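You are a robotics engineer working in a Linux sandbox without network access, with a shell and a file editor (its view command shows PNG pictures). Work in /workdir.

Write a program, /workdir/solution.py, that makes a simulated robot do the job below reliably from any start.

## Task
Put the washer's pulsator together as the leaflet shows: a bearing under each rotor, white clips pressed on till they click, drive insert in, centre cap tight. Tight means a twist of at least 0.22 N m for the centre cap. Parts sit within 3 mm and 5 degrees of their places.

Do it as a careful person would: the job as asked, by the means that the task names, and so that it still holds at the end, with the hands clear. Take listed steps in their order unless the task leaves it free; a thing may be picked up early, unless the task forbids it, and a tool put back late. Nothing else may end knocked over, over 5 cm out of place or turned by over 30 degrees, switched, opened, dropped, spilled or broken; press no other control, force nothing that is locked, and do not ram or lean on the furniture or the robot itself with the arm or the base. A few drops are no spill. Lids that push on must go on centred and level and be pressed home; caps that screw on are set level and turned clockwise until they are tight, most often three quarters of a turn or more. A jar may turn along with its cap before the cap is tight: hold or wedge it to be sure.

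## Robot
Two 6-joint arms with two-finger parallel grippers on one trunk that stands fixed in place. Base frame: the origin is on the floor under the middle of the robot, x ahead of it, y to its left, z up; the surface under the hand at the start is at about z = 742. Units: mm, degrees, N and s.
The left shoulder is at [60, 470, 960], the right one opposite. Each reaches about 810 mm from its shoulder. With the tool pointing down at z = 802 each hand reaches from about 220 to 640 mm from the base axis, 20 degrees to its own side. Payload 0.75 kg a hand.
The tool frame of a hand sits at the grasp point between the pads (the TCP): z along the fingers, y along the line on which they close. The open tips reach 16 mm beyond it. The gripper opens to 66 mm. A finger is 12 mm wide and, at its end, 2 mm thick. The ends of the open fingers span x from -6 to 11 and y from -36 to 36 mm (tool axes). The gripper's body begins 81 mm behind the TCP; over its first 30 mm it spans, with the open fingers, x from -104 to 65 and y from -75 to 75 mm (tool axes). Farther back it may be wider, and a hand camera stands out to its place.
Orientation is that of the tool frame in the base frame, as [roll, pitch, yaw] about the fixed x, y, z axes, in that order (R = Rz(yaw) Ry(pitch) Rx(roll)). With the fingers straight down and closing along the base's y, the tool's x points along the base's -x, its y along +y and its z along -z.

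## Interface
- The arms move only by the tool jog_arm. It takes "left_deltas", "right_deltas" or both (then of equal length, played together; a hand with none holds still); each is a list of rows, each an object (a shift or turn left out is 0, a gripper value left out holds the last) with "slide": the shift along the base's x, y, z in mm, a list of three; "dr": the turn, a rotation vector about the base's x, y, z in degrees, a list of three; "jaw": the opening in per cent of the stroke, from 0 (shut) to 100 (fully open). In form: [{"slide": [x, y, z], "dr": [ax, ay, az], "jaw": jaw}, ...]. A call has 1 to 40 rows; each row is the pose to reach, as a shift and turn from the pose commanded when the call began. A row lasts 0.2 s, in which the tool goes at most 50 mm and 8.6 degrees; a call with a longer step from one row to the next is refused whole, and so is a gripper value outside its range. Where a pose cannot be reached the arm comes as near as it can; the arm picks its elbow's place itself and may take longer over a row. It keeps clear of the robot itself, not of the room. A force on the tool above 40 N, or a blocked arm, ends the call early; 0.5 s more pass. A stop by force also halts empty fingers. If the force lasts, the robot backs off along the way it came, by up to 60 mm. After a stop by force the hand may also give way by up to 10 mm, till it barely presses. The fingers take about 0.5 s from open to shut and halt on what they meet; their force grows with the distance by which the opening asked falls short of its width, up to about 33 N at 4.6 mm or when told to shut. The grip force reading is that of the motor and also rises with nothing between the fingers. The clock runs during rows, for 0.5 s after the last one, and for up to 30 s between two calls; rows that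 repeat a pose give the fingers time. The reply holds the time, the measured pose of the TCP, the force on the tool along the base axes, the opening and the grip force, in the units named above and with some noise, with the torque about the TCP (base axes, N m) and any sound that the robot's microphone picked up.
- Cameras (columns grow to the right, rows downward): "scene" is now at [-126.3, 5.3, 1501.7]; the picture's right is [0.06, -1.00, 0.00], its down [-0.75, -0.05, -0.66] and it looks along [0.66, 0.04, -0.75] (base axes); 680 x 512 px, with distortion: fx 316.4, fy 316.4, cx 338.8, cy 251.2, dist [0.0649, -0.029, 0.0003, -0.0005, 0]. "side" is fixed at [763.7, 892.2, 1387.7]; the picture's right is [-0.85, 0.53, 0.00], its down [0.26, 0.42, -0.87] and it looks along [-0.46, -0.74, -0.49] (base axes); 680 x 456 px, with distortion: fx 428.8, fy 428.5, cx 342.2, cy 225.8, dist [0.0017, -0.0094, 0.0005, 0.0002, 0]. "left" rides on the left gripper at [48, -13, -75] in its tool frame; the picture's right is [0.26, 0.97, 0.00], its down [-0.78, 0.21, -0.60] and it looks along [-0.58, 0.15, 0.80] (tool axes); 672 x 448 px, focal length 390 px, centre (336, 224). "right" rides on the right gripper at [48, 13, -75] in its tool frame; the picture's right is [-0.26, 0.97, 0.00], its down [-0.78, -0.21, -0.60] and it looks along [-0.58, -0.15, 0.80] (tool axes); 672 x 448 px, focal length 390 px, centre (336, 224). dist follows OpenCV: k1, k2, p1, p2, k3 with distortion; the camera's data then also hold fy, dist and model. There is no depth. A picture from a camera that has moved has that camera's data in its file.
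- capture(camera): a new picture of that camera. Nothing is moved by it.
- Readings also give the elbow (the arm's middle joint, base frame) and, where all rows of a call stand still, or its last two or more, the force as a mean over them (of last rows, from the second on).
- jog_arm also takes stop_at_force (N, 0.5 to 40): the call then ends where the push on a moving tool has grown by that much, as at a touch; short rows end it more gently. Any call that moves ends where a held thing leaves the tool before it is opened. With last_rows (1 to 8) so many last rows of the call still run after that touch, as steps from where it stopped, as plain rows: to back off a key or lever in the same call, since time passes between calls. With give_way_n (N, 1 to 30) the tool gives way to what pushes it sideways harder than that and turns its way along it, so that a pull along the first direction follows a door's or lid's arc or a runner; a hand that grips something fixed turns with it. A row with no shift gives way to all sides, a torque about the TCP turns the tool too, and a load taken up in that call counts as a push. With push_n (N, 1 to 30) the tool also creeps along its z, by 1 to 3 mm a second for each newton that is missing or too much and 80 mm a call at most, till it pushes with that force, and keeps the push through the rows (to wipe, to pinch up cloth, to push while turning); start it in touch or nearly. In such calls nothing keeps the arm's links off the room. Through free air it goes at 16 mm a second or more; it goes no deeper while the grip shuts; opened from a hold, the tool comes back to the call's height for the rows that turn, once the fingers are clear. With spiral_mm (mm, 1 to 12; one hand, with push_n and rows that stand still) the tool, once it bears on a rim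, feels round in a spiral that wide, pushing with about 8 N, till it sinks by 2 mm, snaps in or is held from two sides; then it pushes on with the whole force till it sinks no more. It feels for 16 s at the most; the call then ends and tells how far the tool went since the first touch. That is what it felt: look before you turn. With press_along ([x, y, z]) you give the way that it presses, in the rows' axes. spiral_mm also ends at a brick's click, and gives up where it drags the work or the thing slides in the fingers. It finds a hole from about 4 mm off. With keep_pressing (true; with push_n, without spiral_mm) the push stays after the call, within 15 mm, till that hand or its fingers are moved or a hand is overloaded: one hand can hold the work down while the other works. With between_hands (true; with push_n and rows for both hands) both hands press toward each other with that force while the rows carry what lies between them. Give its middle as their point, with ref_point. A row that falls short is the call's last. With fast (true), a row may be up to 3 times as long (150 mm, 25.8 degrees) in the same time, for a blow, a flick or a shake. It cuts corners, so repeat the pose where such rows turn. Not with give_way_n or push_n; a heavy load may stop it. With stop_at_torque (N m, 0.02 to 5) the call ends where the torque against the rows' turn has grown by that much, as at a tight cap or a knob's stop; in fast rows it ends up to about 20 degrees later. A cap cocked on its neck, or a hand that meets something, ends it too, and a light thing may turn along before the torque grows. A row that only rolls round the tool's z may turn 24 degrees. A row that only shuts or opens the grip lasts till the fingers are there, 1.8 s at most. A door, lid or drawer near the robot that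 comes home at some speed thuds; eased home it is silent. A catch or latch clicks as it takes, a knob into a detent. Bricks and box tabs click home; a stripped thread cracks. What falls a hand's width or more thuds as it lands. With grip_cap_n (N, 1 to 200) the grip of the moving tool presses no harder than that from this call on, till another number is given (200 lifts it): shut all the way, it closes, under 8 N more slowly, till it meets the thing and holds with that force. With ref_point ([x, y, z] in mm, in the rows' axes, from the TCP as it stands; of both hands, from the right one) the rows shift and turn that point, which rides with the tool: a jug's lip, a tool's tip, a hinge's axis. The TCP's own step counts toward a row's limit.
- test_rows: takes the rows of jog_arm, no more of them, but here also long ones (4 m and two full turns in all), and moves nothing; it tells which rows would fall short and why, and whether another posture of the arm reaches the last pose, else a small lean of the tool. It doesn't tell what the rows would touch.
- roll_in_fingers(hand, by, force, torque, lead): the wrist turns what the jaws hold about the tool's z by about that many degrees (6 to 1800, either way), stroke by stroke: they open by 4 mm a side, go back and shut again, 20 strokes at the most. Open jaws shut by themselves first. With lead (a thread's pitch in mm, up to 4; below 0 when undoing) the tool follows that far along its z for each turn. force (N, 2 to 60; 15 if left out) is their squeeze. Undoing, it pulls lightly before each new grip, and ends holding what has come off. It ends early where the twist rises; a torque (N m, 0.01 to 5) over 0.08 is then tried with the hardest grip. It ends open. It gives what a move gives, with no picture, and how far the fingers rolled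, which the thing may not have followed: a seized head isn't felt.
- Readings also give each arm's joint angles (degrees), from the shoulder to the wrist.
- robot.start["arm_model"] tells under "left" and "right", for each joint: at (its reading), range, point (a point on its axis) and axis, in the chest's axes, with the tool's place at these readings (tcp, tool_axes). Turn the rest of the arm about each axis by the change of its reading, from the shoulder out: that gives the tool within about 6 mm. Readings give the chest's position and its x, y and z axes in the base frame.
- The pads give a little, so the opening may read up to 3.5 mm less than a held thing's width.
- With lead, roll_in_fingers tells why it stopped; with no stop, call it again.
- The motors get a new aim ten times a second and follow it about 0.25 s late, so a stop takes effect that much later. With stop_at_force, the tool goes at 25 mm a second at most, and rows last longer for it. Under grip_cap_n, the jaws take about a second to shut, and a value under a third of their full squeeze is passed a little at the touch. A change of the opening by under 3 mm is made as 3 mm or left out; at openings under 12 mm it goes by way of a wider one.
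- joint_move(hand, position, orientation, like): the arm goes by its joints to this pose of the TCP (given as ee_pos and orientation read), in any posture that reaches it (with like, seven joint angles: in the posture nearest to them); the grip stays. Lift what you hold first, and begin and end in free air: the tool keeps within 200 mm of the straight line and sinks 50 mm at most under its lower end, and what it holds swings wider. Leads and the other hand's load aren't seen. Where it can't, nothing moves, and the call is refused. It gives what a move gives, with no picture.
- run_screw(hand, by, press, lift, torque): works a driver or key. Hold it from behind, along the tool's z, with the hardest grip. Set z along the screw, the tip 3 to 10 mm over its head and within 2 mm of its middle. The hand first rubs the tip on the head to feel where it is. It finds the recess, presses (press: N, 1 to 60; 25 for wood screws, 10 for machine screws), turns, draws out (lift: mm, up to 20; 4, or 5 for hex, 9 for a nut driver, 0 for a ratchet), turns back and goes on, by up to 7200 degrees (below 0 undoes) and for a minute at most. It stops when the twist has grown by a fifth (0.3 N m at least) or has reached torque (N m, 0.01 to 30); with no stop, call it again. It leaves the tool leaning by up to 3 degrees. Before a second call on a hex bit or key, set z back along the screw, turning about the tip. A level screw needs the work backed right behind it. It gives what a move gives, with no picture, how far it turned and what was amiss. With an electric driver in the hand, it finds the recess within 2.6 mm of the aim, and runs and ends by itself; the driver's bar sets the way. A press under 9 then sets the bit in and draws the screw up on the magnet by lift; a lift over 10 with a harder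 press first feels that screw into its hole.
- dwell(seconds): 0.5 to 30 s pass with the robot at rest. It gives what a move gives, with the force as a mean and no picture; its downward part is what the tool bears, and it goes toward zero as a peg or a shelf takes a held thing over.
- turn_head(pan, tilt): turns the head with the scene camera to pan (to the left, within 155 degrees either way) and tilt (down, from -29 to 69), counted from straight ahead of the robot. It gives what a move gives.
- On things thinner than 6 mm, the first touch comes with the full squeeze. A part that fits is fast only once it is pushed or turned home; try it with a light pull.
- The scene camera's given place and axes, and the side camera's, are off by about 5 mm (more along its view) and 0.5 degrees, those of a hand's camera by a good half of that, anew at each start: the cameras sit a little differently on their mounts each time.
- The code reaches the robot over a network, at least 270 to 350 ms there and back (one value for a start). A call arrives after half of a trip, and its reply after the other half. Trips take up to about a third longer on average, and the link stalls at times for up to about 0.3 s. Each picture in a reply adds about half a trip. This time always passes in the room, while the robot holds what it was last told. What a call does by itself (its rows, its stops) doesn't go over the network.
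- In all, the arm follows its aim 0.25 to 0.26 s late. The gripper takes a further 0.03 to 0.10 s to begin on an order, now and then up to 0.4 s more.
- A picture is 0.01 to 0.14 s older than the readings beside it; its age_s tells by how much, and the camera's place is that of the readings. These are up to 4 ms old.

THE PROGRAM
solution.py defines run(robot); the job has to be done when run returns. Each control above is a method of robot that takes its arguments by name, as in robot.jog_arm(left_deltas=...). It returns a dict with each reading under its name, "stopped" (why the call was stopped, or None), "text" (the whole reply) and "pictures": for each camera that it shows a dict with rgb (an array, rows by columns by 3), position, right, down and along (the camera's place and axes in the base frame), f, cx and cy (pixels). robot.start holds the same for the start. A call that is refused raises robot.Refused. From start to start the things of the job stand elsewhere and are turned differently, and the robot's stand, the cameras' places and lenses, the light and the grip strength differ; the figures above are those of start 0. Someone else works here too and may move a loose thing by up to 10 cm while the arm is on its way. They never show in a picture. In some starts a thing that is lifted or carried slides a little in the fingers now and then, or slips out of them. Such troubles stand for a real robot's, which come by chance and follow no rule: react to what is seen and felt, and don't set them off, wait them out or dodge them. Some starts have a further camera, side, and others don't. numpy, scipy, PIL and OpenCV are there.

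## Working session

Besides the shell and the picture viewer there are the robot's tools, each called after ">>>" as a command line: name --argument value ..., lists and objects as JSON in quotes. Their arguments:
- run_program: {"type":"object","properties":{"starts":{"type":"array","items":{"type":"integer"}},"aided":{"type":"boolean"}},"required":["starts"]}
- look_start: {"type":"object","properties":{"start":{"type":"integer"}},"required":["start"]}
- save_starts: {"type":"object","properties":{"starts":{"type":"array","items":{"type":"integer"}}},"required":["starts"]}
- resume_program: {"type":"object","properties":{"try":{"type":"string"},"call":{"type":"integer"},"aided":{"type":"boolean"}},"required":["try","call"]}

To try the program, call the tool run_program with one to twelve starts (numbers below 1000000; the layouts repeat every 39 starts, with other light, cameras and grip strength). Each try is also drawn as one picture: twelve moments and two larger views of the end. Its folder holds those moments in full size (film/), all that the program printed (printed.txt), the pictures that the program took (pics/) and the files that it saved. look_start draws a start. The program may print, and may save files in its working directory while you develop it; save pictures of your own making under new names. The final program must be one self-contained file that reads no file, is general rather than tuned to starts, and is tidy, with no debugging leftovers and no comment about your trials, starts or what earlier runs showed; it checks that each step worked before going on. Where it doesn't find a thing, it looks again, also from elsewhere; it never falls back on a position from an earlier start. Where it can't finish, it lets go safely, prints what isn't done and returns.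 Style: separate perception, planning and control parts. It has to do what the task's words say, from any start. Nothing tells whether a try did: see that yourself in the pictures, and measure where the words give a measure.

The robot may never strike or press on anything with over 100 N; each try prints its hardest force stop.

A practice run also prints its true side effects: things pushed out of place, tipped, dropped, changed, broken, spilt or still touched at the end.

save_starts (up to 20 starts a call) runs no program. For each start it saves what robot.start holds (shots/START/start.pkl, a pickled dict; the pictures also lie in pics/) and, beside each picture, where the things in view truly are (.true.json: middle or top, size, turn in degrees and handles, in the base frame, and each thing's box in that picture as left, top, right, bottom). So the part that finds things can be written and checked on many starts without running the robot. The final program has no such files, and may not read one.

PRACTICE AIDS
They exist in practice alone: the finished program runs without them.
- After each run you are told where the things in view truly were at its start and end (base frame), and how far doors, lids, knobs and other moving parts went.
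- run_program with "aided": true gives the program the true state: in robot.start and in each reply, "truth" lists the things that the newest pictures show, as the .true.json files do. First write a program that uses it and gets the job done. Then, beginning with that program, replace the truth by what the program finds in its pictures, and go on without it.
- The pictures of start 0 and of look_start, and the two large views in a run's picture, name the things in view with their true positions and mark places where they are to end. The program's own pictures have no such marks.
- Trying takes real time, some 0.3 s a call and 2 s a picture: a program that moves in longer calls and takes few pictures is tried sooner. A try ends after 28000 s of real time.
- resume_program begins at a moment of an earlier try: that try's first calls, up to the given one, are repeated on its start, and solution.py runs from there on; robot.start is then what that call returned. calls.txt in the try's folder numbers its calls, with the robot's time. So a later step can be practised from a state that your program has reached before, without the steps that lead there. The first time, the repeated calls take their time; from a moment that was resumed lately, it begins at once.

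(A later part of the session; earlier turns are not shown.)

View /workdir/tmp/m.png

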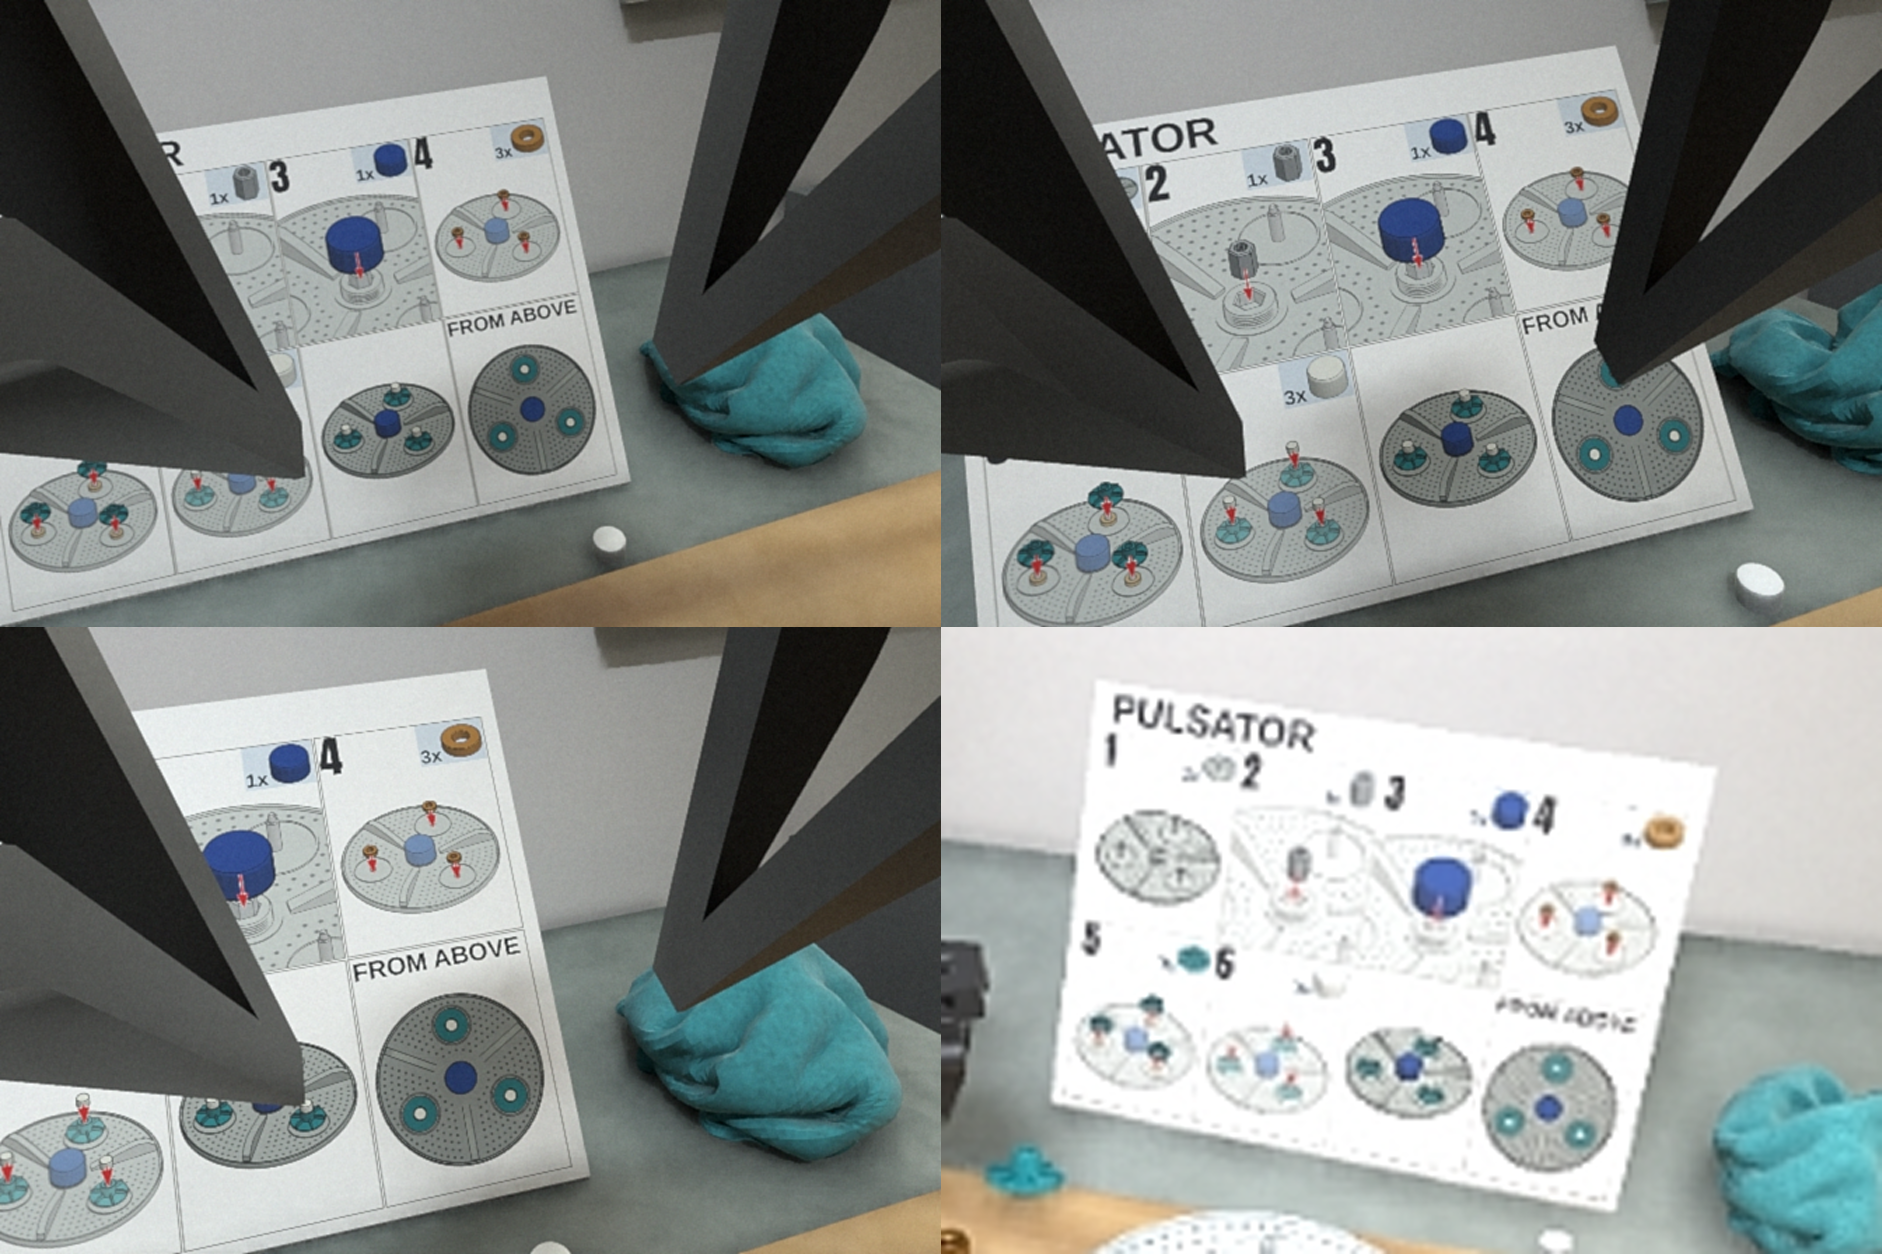

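View /workdir/tmp/m2.png

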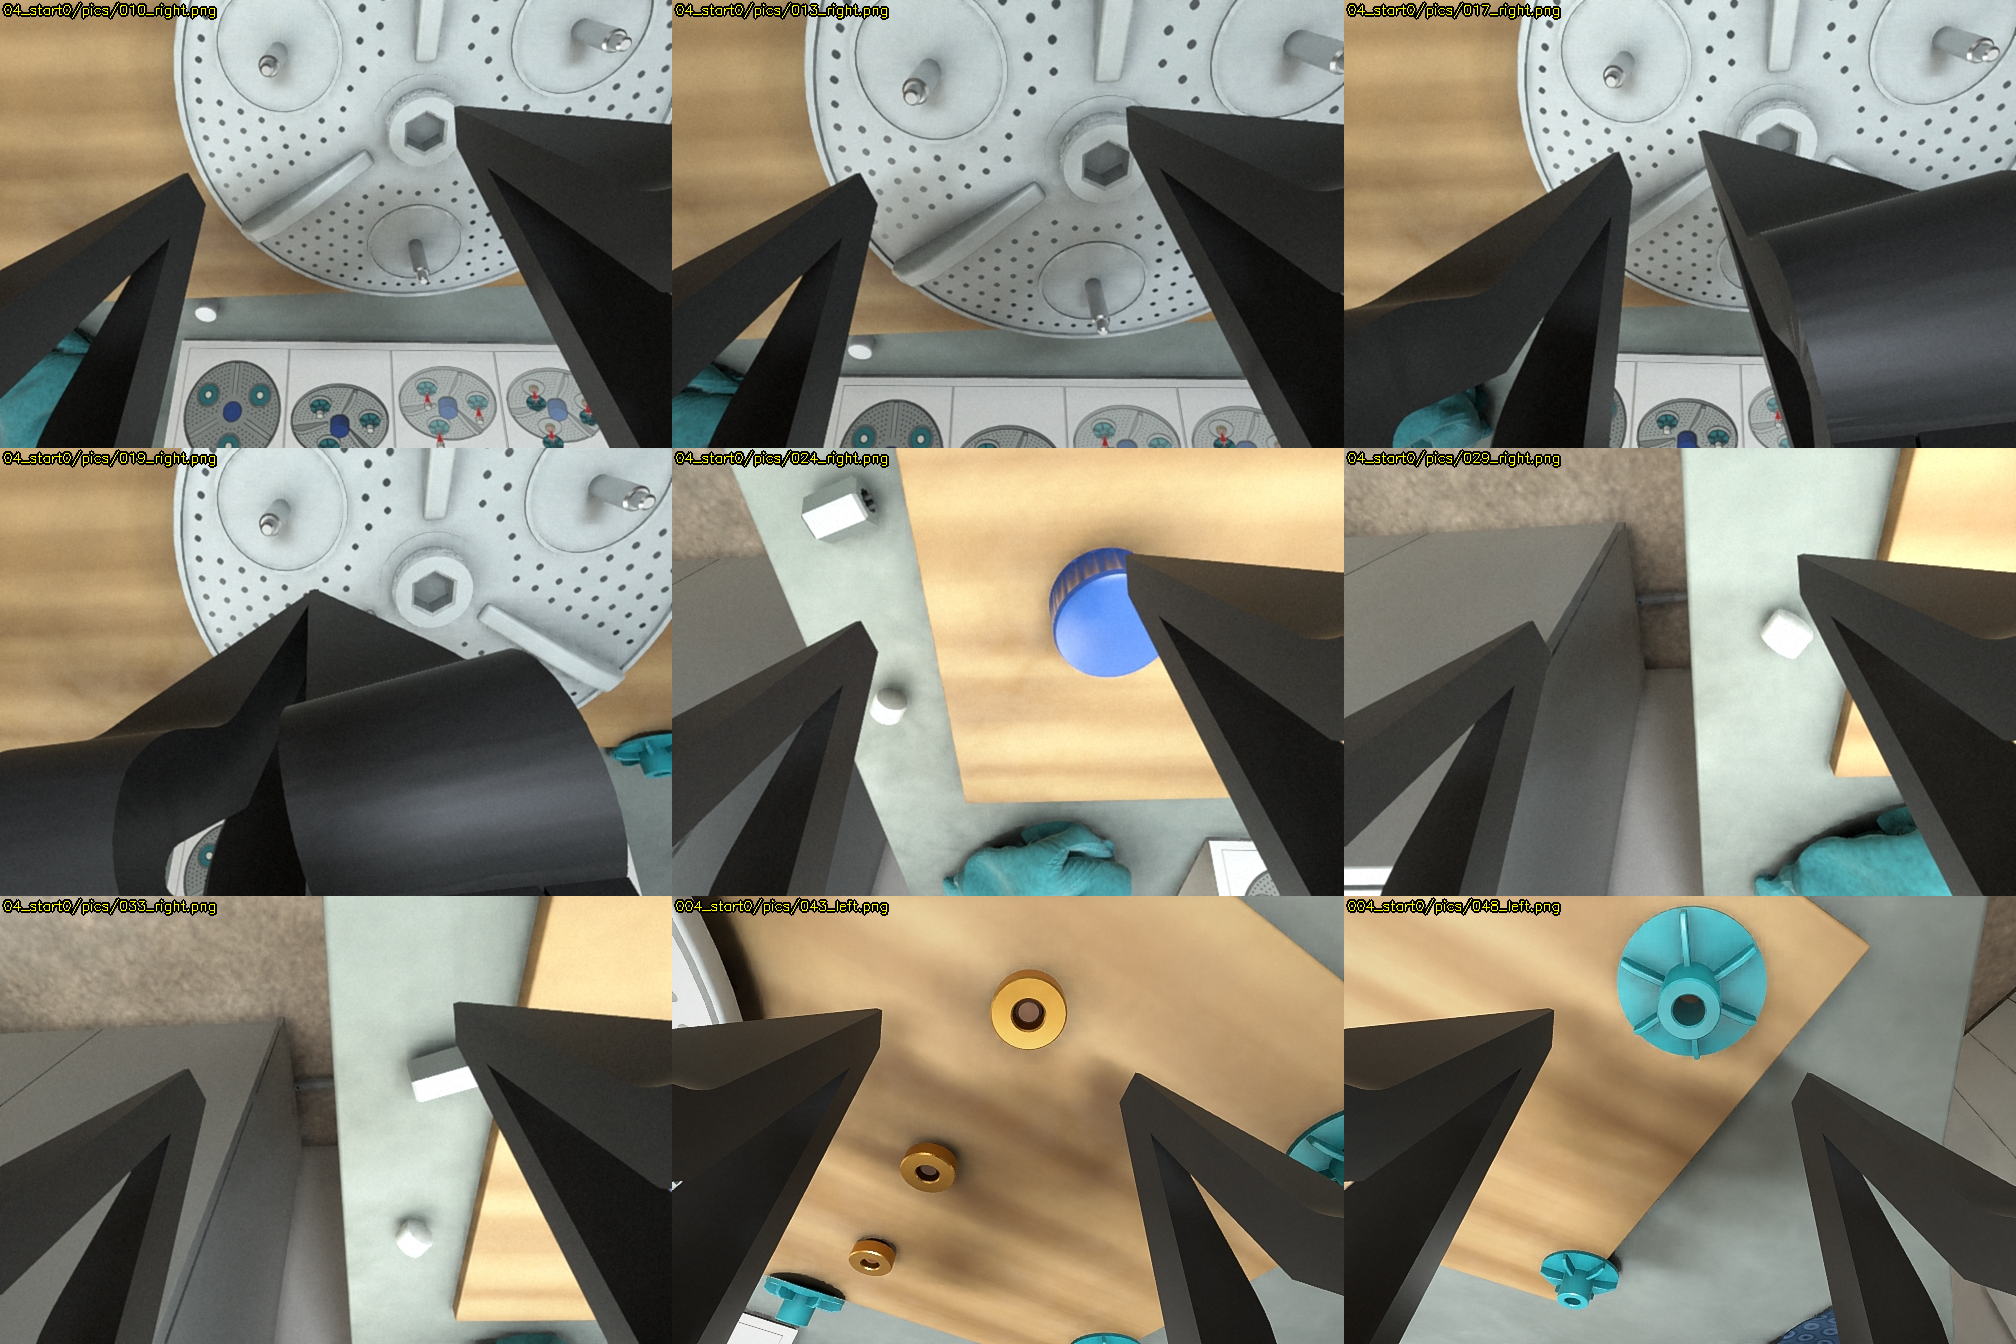

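```bash
cd /workdir; cat > dev/kin.py <<'E'
import numpy as np
from scipy.spatial.transform import Rotation as Rot
def rv(v): return Rot.from_rotvec(np.radians(v)).as_matrix()
def rpy(a): return Rot.from_euler('xyz',a,degrees=True).as_matrix()
def logm(R): return np.degrees(Rot.from_matrix(R).as_rotvec())
def Rz(a): return rv([0,0,a])
def Ry(a): return rv([0,a,0])
def Rx(a): return rv([a,0,0])
UP=np.hypot(300,60); OFF=np.degrees(np.arctan2(60,300)); FORE=300.; HAND=199.8
SH={'left':np.array([60,470,960.]),'right':np.array([60,-470,960.])}
def qread(h,r):
    q=np.array(r[h+'_joint angles'],float)[[0,1,3,4,5,6]]
    return q*np.array([-1,1,1,-1,1,-1]) if h=='left' else q
def fk(h,q,full=False):
    R1=Rz(q[0]); e=SH[h]+R1@Ry(q[1]+OFF)@[0,0,UP]
    R3=R1@Ry(q[1]+q[2]); w=e+R3@[0,0,FORE]
    R4=R3@Rz(q[3]); R5=R4@Ry(q[4]); R=R5@Rz(q[5]); p=w+R@[0,0,HAND]
    if full:
        ax=np.array([[0,0,1.],R1[:,1],R1[:,1],R3[:,2],R4[:,1],R5[:,2]]); pt=np.array([SH[h],SH[h],e,w,w,w])
        J=np.vstack([np.cross(ax,p-pt).T,ax.T])
        return p,R,J
    return p,R
def ik(h,p,R):
    w=p-R[:,2]*HAND-SH[h]; d=np.linalg.norm(w)
    if d>UP+FORE: return None
    q1=np.degrees(np.arctan2(w[1],w[0])); a=np.degrees(np.arctan2(np.hypot(w[0],w[1]),w[2]))
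    b=np.degrees(np.arccos((UP**2+d*d-FORE**2)/(2*UP*d))); c=np.degrees(np.arccos((FORE**2+d*d-UP**2)/(2*FORE*d)))
    q2=a-b-OFF; q3=a+c-q2
    M=(Rz(q1)@Ry(q2+q3)).T@R
    q5=np.degrees(np.arccos(np.clip(M[2,2],-1,1))); q4=np.degrees(np.arctan2(M[1,2],M[0,2])); q6=np.degrees(np.arctan2(M[2,1],-M[2,0]))
    return np.array([q1,q2,q3,q4,q5,q6])
def tool(az,tilt,flip=False):
    return Rz(az)@Ry(180-tilt)@Rz(180 if flip else 0)
E
python3 - <<'E'
import sys,pickle; sys.path.insert(0,'dev')
from kin import *
L=pickle.load(open('runs/004_start0/log.pkl','rb'))
for n,k,r in L[:12]:
    if 'left_ee_pos' not in r: print(n,r.keys()); continue
    for h in SH:
        q=qread(h,r); p,R=fk(h,q); Rm=rpy(r[h+'_orientation'])
        print(h,(p-r[h+'_ee_pos']).round(1),logm(R@Rm.T).round(2),(ik(h,np.array(r[h+'_ee_pos']),Rm)-q).round(2))
print(L[2][2]['truth'][:2])
for s in range(39):
    d=pickle.load(open(f'shots/{s}/start.pkl','rb'))
    print(s,*[(np.round(d[h+'_ee_pos']).astype(int).tolist(),np.round(qread(h,d)).astype(int).tolist(),d['pictures'][h]['f']) for h in SH],d['head pan, tilt'],d['pictures']['scene']['f'])
E
```

```text
left [0.3 0.  0. ] [0.02 0.04 0.  ] [-0.04 -0.06  0.1   0.02 -0.08 -0.04]
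right [ 0.5  0.4 -0.2] [0.02 0.   0.1 ] [-0.01 -0.13  0.12 -0.02  0.01  0.09]
left [ 0.5 -0.2 -0.9] [0.08 0.06 0.  ] [-0.03 -0.19  0.13 -0.   -0.04 -0.03]
right [ 0.2  0.5 -0.1] [ 0.04  0.01 -0.01] [-0.01 -0.1   0.15 -0.04 -0.03 -0.  ]
capture dict_keys(['stopped', 'text', 'taken', 'truth', 'pictures'])
left [ 0.3 -0.1 -0.6] [ 0.05  0.08 -0.1 ] [ 0.   -0.14  0.06 -0.01 -0.02 -0.1 ]
right [0.7 0.3 0.1] [ 0.02 -0.06  0.  ] [ 0.03 -0.12  0.19  0.03 -0.    0.03]
left [ 0.6 -0.2  0.2] [0.02 0.03 0.02] [-0.01 -0.12  0.2  -0.   -0.11  0.01]
right [ 0.3 -0.   0.3] [ 0.06  0.01 -0.05] [ 0.03 -0.75  1.57 -0.05 -0.72  0.32]
capture dict_keys(['stopped', 'text', 'taken', 'truth', 'pictures'])
left [ 0.6 -0.1  0.1] [ 0.02  0.03 -0.08] [-0.02 -0.12  0.18 -0.   -0.09 -0.1 ]
right [0.1 0.5 0.1] [0.05 0.06 0.08] [ 0.   -0.05  0.12 -0.12 -0.02  0.14]
capture dict_keys(['stopped', 'text', 'taken', 'truth', 'pictures'])
left [ 0.1  0.  -0.4] [ 0.06  0.12 -0.08] [-0.01 -0.13  0.09 -0.   -0.09 -0.09]
right [0.4 0.1 0.1] [0.05 0.04 0.02] [ 0.05 -0.11  0.23 -0.06 -0.11  0.07]
capture dict_keys(['stopped', 'text', 'taken', 'truth', 'pictures'])
left [ 0.1  0.  -0.4] [ 0.06  0.12 -0.08] [-0.01 -0.13  0.09 -0.   -0.09 -0.09]
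right [0.  0.6 0.2] [0.   0.07 0.14] [-0.02 -0.18  0.38 -0.05 -0.25  0.11]
capture dict_keys(['stopped', 'text', 'taken', 'truth', 'pictures'])
[{'name': 'rotor bearing', 'centre': [408.0, 220.0, 762.0], 'size': [26.0, 26.0, 8.0], 'yaw': -102.0, 'tilt': 0, 'foot_top_z': [758.0, 766.0]}, {'name': 'small rotor', 'centre': [426.0, 378.0, 765.0], 'size': [56.0, 56.0, 22.0], 'yaw': -156.0, 'tilt': 0, 'foot_top_z': [754.0, 776.0]}]
0 ([341, 96, 980], [-53, 23, 73, 0, 85, -53], 389.5) ([403, -285, 1027], [28, 7, 88, 0, 86, 28], 389.5) [3.7, 48.4] 316.4
1 ([340, 245, 1060], [-39, 0, 90, 0, 91, -39], 389.5) ([354, -11, 971], [57, 44, 40, 0, 98, 57], 389.5) [27.5, 48.7] 272.8
2 ([343, 90, 968], [-53, 25, 73, 0, 83, -53], 389.5) ([384, -256, 1030], [33, 6, 88, 0, 87, 33], 389.5) [0.1, 47.9] 322.4
3 ([333, 122, 1052], [-52, 17, 68, 0, 95, -52], 389.5) ([372, -190, 1024], [42, 12, 81, 0, 88, 42], 389.5) [-0.6, 42.0] 348.2
4 ([322, 721, 993], [44, 3, 99, 0, 80, 44], 389.5) ([271, -105, 1069], [60, 13, 72, 0, 96, 60], 389.5) [5.9, 59.1] 346.6
5 ([360, 398, 1090], [-13, -9, 94, 0, 95, -13], 389.5) ([354, -8, 974], [58, 45, 37, 0, 99, 57], 389.5) [24.2, 46.6] 311.0
6 ([371, 390, 1037], [-14, -7, 102, 0, 85, -14], 389.5) ([351, -45, 996], [56, 34, 51, 0, 95, 55], 389.5) [11.2, 46.8] 275.0
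7 ([349, 230, 1060], [-40, 4, 86, 0, 92, -40], 389.5) ([336, -111, 1012], [52, 20, 72, 0, 89, 52], 389.5) [1.6, 51.6] 275.8
8 ([189, 470, 914], [0, -51, 158, 0, 63, 0], 389.5) ([188, -470, 913], [0, -51, 158, 0, 63, 0], 389.5) [37.0, 49.5] 286.4
9 ([336, 112, 1002], [-52, 19, 75, 0, 87, -52], 389.5) ([310, -172, 1052], [50, 6, 84, 0, 91, 50], 389.5) [-7.8, 60.2] 321.4
10 ([390, 312, 1011], [-26, 2, 96, 0, 82, -26], 389.5) ([348, -63, 991], [55, 30, 60, 0, 91, 55], 389.5) [13.1, 62.9] 286.2
11 ([359, 216, 1050], [-40, 7, 83, 0, 90, -40], 389.5) ([321, -150, 1014], [51, 11, 84, 0, 85, 51], 389.5) [10.9, 54.4] 274.2
12 ([340, 101, 1026], [-53, 22, 67, 0, 92, -53], 389.5) ([369, -197, 1019], [42, 11, 84, 0, 86, 41], 389.5) [3.5, 59.6] 310.0
13 ([341, 95, 1035], [-53, 23, 63, 0, 95, -53], 389.5) ([310, -173, 1065], [50, 6, 81, 0, 93, 50], 389.5) [-7.7, 53.3] 281.6
14 ([263, 124, 1070], [-60, 9, 77, 0, 95, -60], 389.5) ([340, -98, 987], [53, 23, 73, 0, 86, 53], 389.5) [13.3, 50.8] 343.3
15 ([345, 694, 980], [38, 4, 101, 0, 78, 38], 389.5) ([260, -128, 1085], [60, 8, 75, 0, 98, 60], 389.5) [1.1, 44.7] 277.5
16 ([267, 113, 1073], [-60, 11, 73, 0, 96, -60], 389.5) ([313, -166, 1088], [50, 8, 74, 0, 98, 50], 389.5) [3.3, 60.8] 342.8
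17 ([334, 119, 1001], [-52, 18, 77, 0, 86, -52], 389.5) ([412, -224, 996], [35, 15, 82, 0, 83, 35], 389.5) [-9.3, 47.6] 339.5
18 ([310, 171, 1068], [-50, 6, 80, 0, 94, -50], 389.5) ([379, -175, 1004], [43, 16, 80, 0, 85, 42], 389.5) [11.8, 43.4] 276.1
19 ([361, 672, 991], [34, 3, 99, 0, 80, 34], 389.5) ([369, -197, 1026], [42, 11, 82, 0, 88, 41], 389.5) [-9.6, 41.5] 285.7
20 ([281, 73, 1061], [-61, 20, 62, 0, 99, -61], 389.5) ([360, -212, 1038], [41, 8, 85, 0, 89, 40], 389.5) [-10.7, 50.7] 293.5
21 ([313, 167, 1075], [-50, 8, 78, 0, 95, -50], 389.5) ([335, -115, 983], [52, 19, 79, 0, 83, 52], 389.5) [6.4, 52.3] 287.5
22 ([296, 194, 1099], [-49, 2, 80, 0, 98, -49], 389.5) ([346, -73, 975], [54, 28, 66, 0, 87, 54], 389.5) [5.5, 57.0] 320.8
23 ([394, 140, 974], [-45, 24, 74, 0, 84, -45], 389.5) ([320, -151, 1024], [51, 11, 83, 0, 87, 51], 389.5) [8.4, 52.0] 343.4
24 ([371, 285, 1089], [-31, 1, 83, 0, 96, -31], 389.5) ([345, -76, 968], [54, 28, 68, 0, 85, 54], 389.5) [0.8, 54.1] 280.0
25 ([348, 233, 1077], [-39, 3, 83, 0, 95, -39], 389.5) ([342, -91, 1042], [53, 24, 60, 0, 97, 53], 389.5) [5.4, 54.6] 295.3
26 ([319, 307, 1069], [-32, -10, 99, 0, 91, -32], 389.5) ([353, -30, 975], [56, 38, 49, 0, 94, 56], 389.5) [9.1, 45.6] 326.3
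27 ([315, 163, 1071], [-50, 8, 77, 0, 95, -50], 389.5) ([318, -156, 1058], [51, 10, 78, 0, 93, 50], 389.5) [12.9, 49.6] 295.4
28 ([304, 182, 1103], [-50, 5, 76, 0, 100, -50], 389.5) ([353, -32, 1025], [56, 40, 35, 0, 105, 56], 389.5) [1.0, 62.7] 306.3
29 ([272, 99, 1071], [-60, 14, 69, 0, 97, -60], 389.5) ([338, -106, 1025], [53, 20, 69, 0, 91, 53], 389.5) [8.9, 51.1] 325.5
30 ([275, 93, 1058], [-60, 15, 70, 0, 95, -60], 389.5) ([384, -281, 1068], [30, 4, 84, 0, 93, 30], 389.5) [-3.6, 56.2] 300.2
31 ([389, 151, 968], [-44, 22, 78, 0, 81, -44], 389.5) ([333, -119, 1041], [52, 18, 70, 0, 93, 52], 389.5) [-4.9, 57.1] 336.1
32 ([345, 80, 985], [-54, 26, 67, 0, 87, -54], 389.5) ([354, -222, 1020], [40, 6, 90, 0, 85, 40], 389.5) [2.5, 56.5] 312.7
33 ([285, 50, 1045], [-62, 25, 57, 0, 98, -62], 389.5) ([415, -232, 1015], [34, 14, 80, 0, 87, 34], 389.5) [-7.7, 49.5] 305.1
34 ([366, 203, 1044], [-41, 10, 81, 0, 90, -41], 389.5) ([343, -86, 985], [54, 25, 69, 0, 87, 53], 389.5) [9.1, 57.0] 301.3
35 ([306, 178, 1080], [-50, 5, 80, 0, 96, -50], 389.5) ([340, -96, 1019], [53, 23, 66, 0, 92, 53], 389.5) [0.1, 58.2] 308.0
36 ([363, 209, 1058], [-41, 8, 80, 0, 92, -41], 389.5) ([343, -90, 1041], [53, 25, 59, 0, 97, 53], 389.5) [6.5, 48.5] 317.5
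37 ([383, 169, 987], [-43, 18, 80, 0, 83, -43], 389.5) ([303, -183, 1092], [50, 4, 79, 0, 98, 50], 389.5) [-6.0, 50.1] 277.9
38 ([368, 199, 1031], [-41, 11, 82, 0, 88, -41], 389.5) ([354, -681, 968], [-36, 4, 102, 0, 75, -36], 389.5) [13.5, 47.5] 327.9
```

```bash
cd /workdir; sed -i 's/^UP=np.hypot(300,60);/UP=305.7;/; s/FORE=300.;/FORE=299.9;/' dev/kin.py; cat > dev/xlib.py <<'E'
import pickle, time
class X:
    def __init__(s,robot):
        s.r=robot; s.last=robot.start
        s.cmd={h:s.pose(h) for h in('left','right')}; s.log=[('start',{},robot.start,dict(s.cmd))]; s.quiet=False
    def pose(s,h): return np.array(s.last[h+'_ee_pos'],float), rpy(s.last[h+'_orientation'])
    def call(s,name,verbose=False,**k):
        try: r=getattr(s.r,name)(**k)
        except s.r.Refused as e:
            print('REFUSED',name,e); return None
        s.log.append((name,k,r,dict(s.cmd)))
        if 'left_ee_pos' in r: s.last=r
        if verbose: print('>>',name,{a:b for a,b in k.items() if 'deltas' not in a},list(r.get('pictures',{})),'\n',r['text'])
        return r
    def path(s,h,poses,jaw=None,hold=0,verbose=False,**k):
        poses=poses+[poses[-1]]*hold
        for i in range(0,len(poses),40):
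            p0,R0=s.cmd[h]
            rows=[{'slide':(p-p0).tolist(),'dr':logm(R@R0.T).tolist()} for p,R in poses[i:i+40]]
            if jaw is not None:
                for r in rows: r['jaw']=jaw
            s.cmd[h]=poses[i:i+40][-1]
            r=s.call('jog_arm',verbose,**{h+'_deltas':rows},**k)
            if r is None: s.cmd[h]=(p0,R0); return r
        p,R=s.cmd[h]; pm,Rm=s.pose(h)
        extra=[l for l in r['text'].split('\n') if not l.startswith(('left_','right_','chest','head','t:')) and 'joints allow' not in l]
        qc=ik(h,p,R)
        if not s.quiet: print(len(s.log)-1,h[0],r['t'],'cmd',p.round(1),'err',(pm-p).round(1),'dq',(qread(h,r)-qc).round(2) if qc is not None else None,'F',r[h+'_force'],'gap',r[h+'_finger_gap'],r['stopped'] or '',extra or '')
        return r
    def move(s,h,p=None,R=None,v=40,w=8,**k):
        p0,R0=s.cmd[h]
        p=p0 if p is None else np.array(p,float); R=R0 if R is None else R
        if ik(h,p,R) is None: print('unreachable',p); return
        d=p-p0; a=logm(R@R0.T)
        n=max(1,int(np.ceil(max(np.linalg.norm(d)/v,np.linalg.norm(a)/w))))
        return s.path(h,[(p0+d*i/n,rv(a*i/n)@R0) for i in range(1,n+1)],**k)
    def jmove(s,h,p,R,**k):
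        q0=ik(h,*s.cmd[h]); q1=ik(h,np.array(p,float),R)
        if q1 is None or abs(q1[5])>173: print('unreachable',p,q1); return
        for n in range(1,200):
            P=[fk(h,q0+(q1-q0)*i/n) for i in range(n+1)]
            if all(np.linalg.norm(a[0]-b[0])<45 and np.linalg.norm(logm(a[1]@b[1].T))<8.3 for a,b in zip(P,P[1:])): break
        return s.path(h,P[1:],**k)
    def cap(s,c): return s.call('capture',camera=c)
    def save(s):
        pickle.dump(s.log,open('log.pkl','wb'))
E
cat > dev/x2.py <<'E'
def run(robot):
    x=X(robot); h='left'
    x.jmove('right',[230,-470,960],tool(0,0))
    c=np.array([397,175,732.])
    rng=np.random.default_rng(0)
    def view(az,tilt,flip,d,tx,ty):
        R=tool(az,tilt,flip); al=R@np.array([-0.58,0.15,0.8]); cam=c+[tx,ty,35]-al*d
        p=cam-R@np.array([48,-13,-75.])
        p[2]=max(p[2],c[2]+112)
        if x.jmove(h,p,R,hold=2): x.cap(h)
    for az,t,f,d,tx,ty in [(-40,0,0,300,0,0),(-40,-20,0,300,0,0),(-40,0,0,220,-20,30),(-40,20,0,260,0,0),(-40,30,0,260,30,0),(0,0,0,220,40,30),(-80,0,0,220,0,-40),(-120,0,0,230,-20,-40),
        (0,10,1,260,0,0),(0,25,1,300,0,0),(-10,30,1,200,0,0),(-10,30,1,190,50,0),(-10,30,1,190,-70,0),(-10,30,1,190,0,70),(-10,30,1,190,0,-70),(20,30,1,190,-30,-30),(-10,30,1,380,0,0)]:
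        view(az,t,f,d,tx,ty)
    x.jmove(h,c+[0,100,220],tool(-40,0))
    for az,t,f,d,tx,ty in [(40,0,0,230,20,30),(-90,20,1,250,0,30),(-70,30,1,200,0,20)]:
        view(az,t,f,d,tx,ty)
    x.jmove(h,c+[-40,100,150],tool(-40,0))
    # small steps
    p=x.cmd[h][0].copy()
    for ax in range(3):
        e=np.eye(3)[ax]
        for dd in [3,6,9,12,16,20,17,14,11,8,4,0,-4,-8,0]:
            x.move(h,p+e*dd,hold=1)
    x.call('dwell',seconds=3); x.move(h,p)
    # decaying dither
    for amp in (10,20,30):
        x.move(h,p+[20,0,30])
        x.path(h,[(p+np.array([.5,.5,1])*amp*(-0.75)**i*0.7,x.cmd[h][1]) for i in range(10)]+[(p,x.cmd[h][1])],hold=1)
    x.jmove(h,[250,470,980],tool(0,0))
    h='right'
    x.jmove(h,[400,-20,900],tool(85,40))
    x.move(h,[400,-20,775],tool(85,45)); x.cap(h)
    x.move(h,[400,-20,900]);x.jmove('right',[230,-470,960],tool(0,0))
    x.cap('scene')
    x.save()
E
cat dev/kin.py dev/xlib.py dev/x2.py > solution.py
```

```text
(no output)
```

>>> run_program --starts '[6]' --aided true

```text
start 6: the program ran to its end; ended at 151 s after 103 calls; force stops 0; side effects: none; picture: runs/005_start6/film.png
truly, at the start (base frame, mm): rotor bearing middle [251.0, 361.0, 752.0], turned -77.0 degrees; small rotor middle [205.0, 424.0, 755.0], turned -91.0 degrees; rotor bearing middle [339.0, 382.0, 752.0], turned -77.0 degrees; small rotor middle [372.0, 480.0, 755.0], turned -58.0 degrees; rotor bearing middle [427.0, 402.0, 752.0], turned -77.0 degrees; small rotor middle [378.0, 610.0, 752.0], turned 173.0 degrees; drive insert middle [431.0, -181.0, 758.0], turned -127.0 degrees; rotor clip middle [397.0, -275.0, 741.0], turned 15.0 degrees; rotor clip middle [445.0, -109.0, 750.0], turned -8.0 degrees; rotor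 clip middle [330.0, -179.0, 750.0], turned 105.0 degrees; centre cap middle [583.0, 12.0, 759.0], turned -12.0 degrees; pulsator disc middle [397.0, 175.0, 777.0], turned -77.0 degrees; pulsator parts board middle [397.0, 175.0, 745.0], turned -77.0 degrees; pulsator leaflet middle [714.0, 267.0, 864.0], turned -87.0 degrees
truly, at the end (base frame, mm): rotor bearing middle [251.0, 361.0, 752.0], turned -77.0 degrees; small rotor middle [205.0, 424.0, 755.0], turned -91.0 degrees; rotor bearing middle [339.0, 382.0, 752.0], turned -77.0 degrees; small rotor middle [372.0, 480.0, 755.0], turned -58.0 degrees; rotor bearing middle [427.0, 402.0, 752.0], turned -77.0 degrees; small rotor middle [378.0, 610.0, 752.0], turned 173.0 degrees; drive insert middle [431.0, -181.0, 758.0], turned -127.0 degrees; rotor clip middle [397.0, -275.0, 741.0], turned 15.0 degrees; rotor clip middle [445.0, -109.0, 750.0], turned -8.0 degrees; rotor clip middle [330.0, -179.0, 750.0], turned 105.0 degrees; centre cap middle [583.0, 12.0, 759.0], turned -12.0 degrees; pulsator disc middle [397.0, 175.0, 777.0], turned -77.0 degrees; pulsator parts board middle [397.0, 175.0, 745.0], turned -77.0 degrees
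6.0  
81 l 110.7 cmd [357. 275. 896.] err [-2.4  1.8 -4.4] dq [ 0.29  0.54  0.2  -0.5   0.16  0.79] F [3.1, -1.3, -0.4] gap 66.0  
82 l 112.0 cmd [357. 275. 893.] err [-1.   0.8 -1.6] dq [ 0.29  0.25  0.04 -0.5   0.11  0.79] F [3.0, -1.8, 0.7] gap 66.0  
83 l 113.2 cmd [357. 275. 890.] err [-0.9  0.5  0.6] dq [ 0.29 -0.06 -0.01 -0.5   0.27  0.79] F [1.8, -0.5, 1.5] gap 66.0  
84 l 114.4 cmd [357. 275. 886.] err [-0.7  0.3  3.1] dq [ 0.29 -0.47  0.06 -0.5   0.21  0.79] F [0.7, -1.2, 0.9] gap 66.0  
85 l 115.6 cmd [357. 275. 882.] err [ 0.4 -0.2  5.1] dq [ 0.29 -0.69 -0.06 -0.5   0.24  0.79] F [0.7, 0.3, 2.7] gap 66.0  
86 l 116.8 cmd [357. 275. 878.] err [-0.2  0.3  5.3] dq [ 0.29 -0.72 -0.06 -0.5   0.38  0.79] F [0.4, 0.0, 2.7] gap 66.0  
87 l 118.0 cmd [357. 275. 874.] err [ 0.3 -0.2  5.5] dq [ 0.29 -0.76 -0.16 -0.5   0.42  0.79] F [0.1, -0.5, 2.1] gap 66.0  
88 l 119.2 cmd [357. 275. 882.] err [-2.6  1.9 -2.6] dq [ 0.29  0.11  0.54 -0.5  -0.16  0.79] F [0.3, 0.8, -1.5] gap 66.0  
90 l 124.0 cmd [357. 275. 882.] err [-2.6  1.9 -2.6] dq [ 0.29  0.11  0.54 -0.5  -0.16  0.79] F [-0.5, -0.2, -1.9] gap 66.0  
91 l 125.2 cmd [377. 275. 912.] err [-5.1  1.5 -7.3] dq [-0.    0.3   1.25 -0.5  -0.75  0.5 ] F [-1.3, 1.0, -2.1] gap 66.0  
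92 l 128.4 cmd [357. 275. 882.] err [-1.6  0.8 -1.2] dq [ 0.19  0.11  0.14 -0.5   0.04  0.79] F [2.1, -2.4, 0.8] gap 66.0  
93 l 129.4 cmd [377. 275. 912.] err [-4.   1.8 -6.4] dq [ 0.2   0.3   1.05 -0.5  -0.65  0.6 ] F [-2.1, -0.1, -1.9] gap 66.0  
94 l 132.6 cmd [357. 275. 882.] err [-2.2  1.3 -1.5] dq [ 0.29  0.11  0.24 -0.5   0.14  0.79] F [-0.9, 0.6, -0.2] gap 66.0  
95 l 133.6 cmd [377. 275. 912.] err [-3.1  2.  -5.6] dq [ 0.3   0.3   0.85 -0.5  -0.55  0.7 ] F [-1.7, 0.5, -1.2] gap 66.0  
96 l 136.8 cmd [357. 275. 882.] err [-1.2  0.8 -1.2] dq [ 0.29  0.11  0.14 -0.5  -0.06  0.89] F [0.4, -0.2, 0.3] gap 66.0  
97 l 139.0 cmd [250. 470. 980.] err [ 4.2 -1.9  1.1] dq [-0.3   0.8  -0.68 -0.3  -0.22  0.5 ] F [3.9, 0.0, 0.0] gap 66.0  
98 r 142.6 cmd [400. -20. 900.] err [-0.7 -6.5  5.5] dq [-1.01 -0.44 -0.54 -0.44  3.17  0.46] F [-4.5, -4.9, 0.5] gap 66.0  
99 r 144.2 cmd [400. -20. 775.] err [-0.8 -0.1  9.7] dq [-0.54 -0.79 -0.76 -3.75  2.26  3.33] F [1.7, 0.2, 1.7] gap 66.0  
101 r 146.4 cmd [400. -20. 900.] err [ -2.7  -3.5 -17.1] dq [-0.54  2.15 -0.68 -0.56  2.27  0.65] F [-0.1, -0.3, -3.3] gap 66.0  
102 r 150.2 cmd [ 230. -470.  960.] err [ 0.9  1.4 10.8] dq [-1.4  -0.69 -1.78  1.7   2.07 -2.5 ] F [4.2, 0.5, 0.7] gap 66.0
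```

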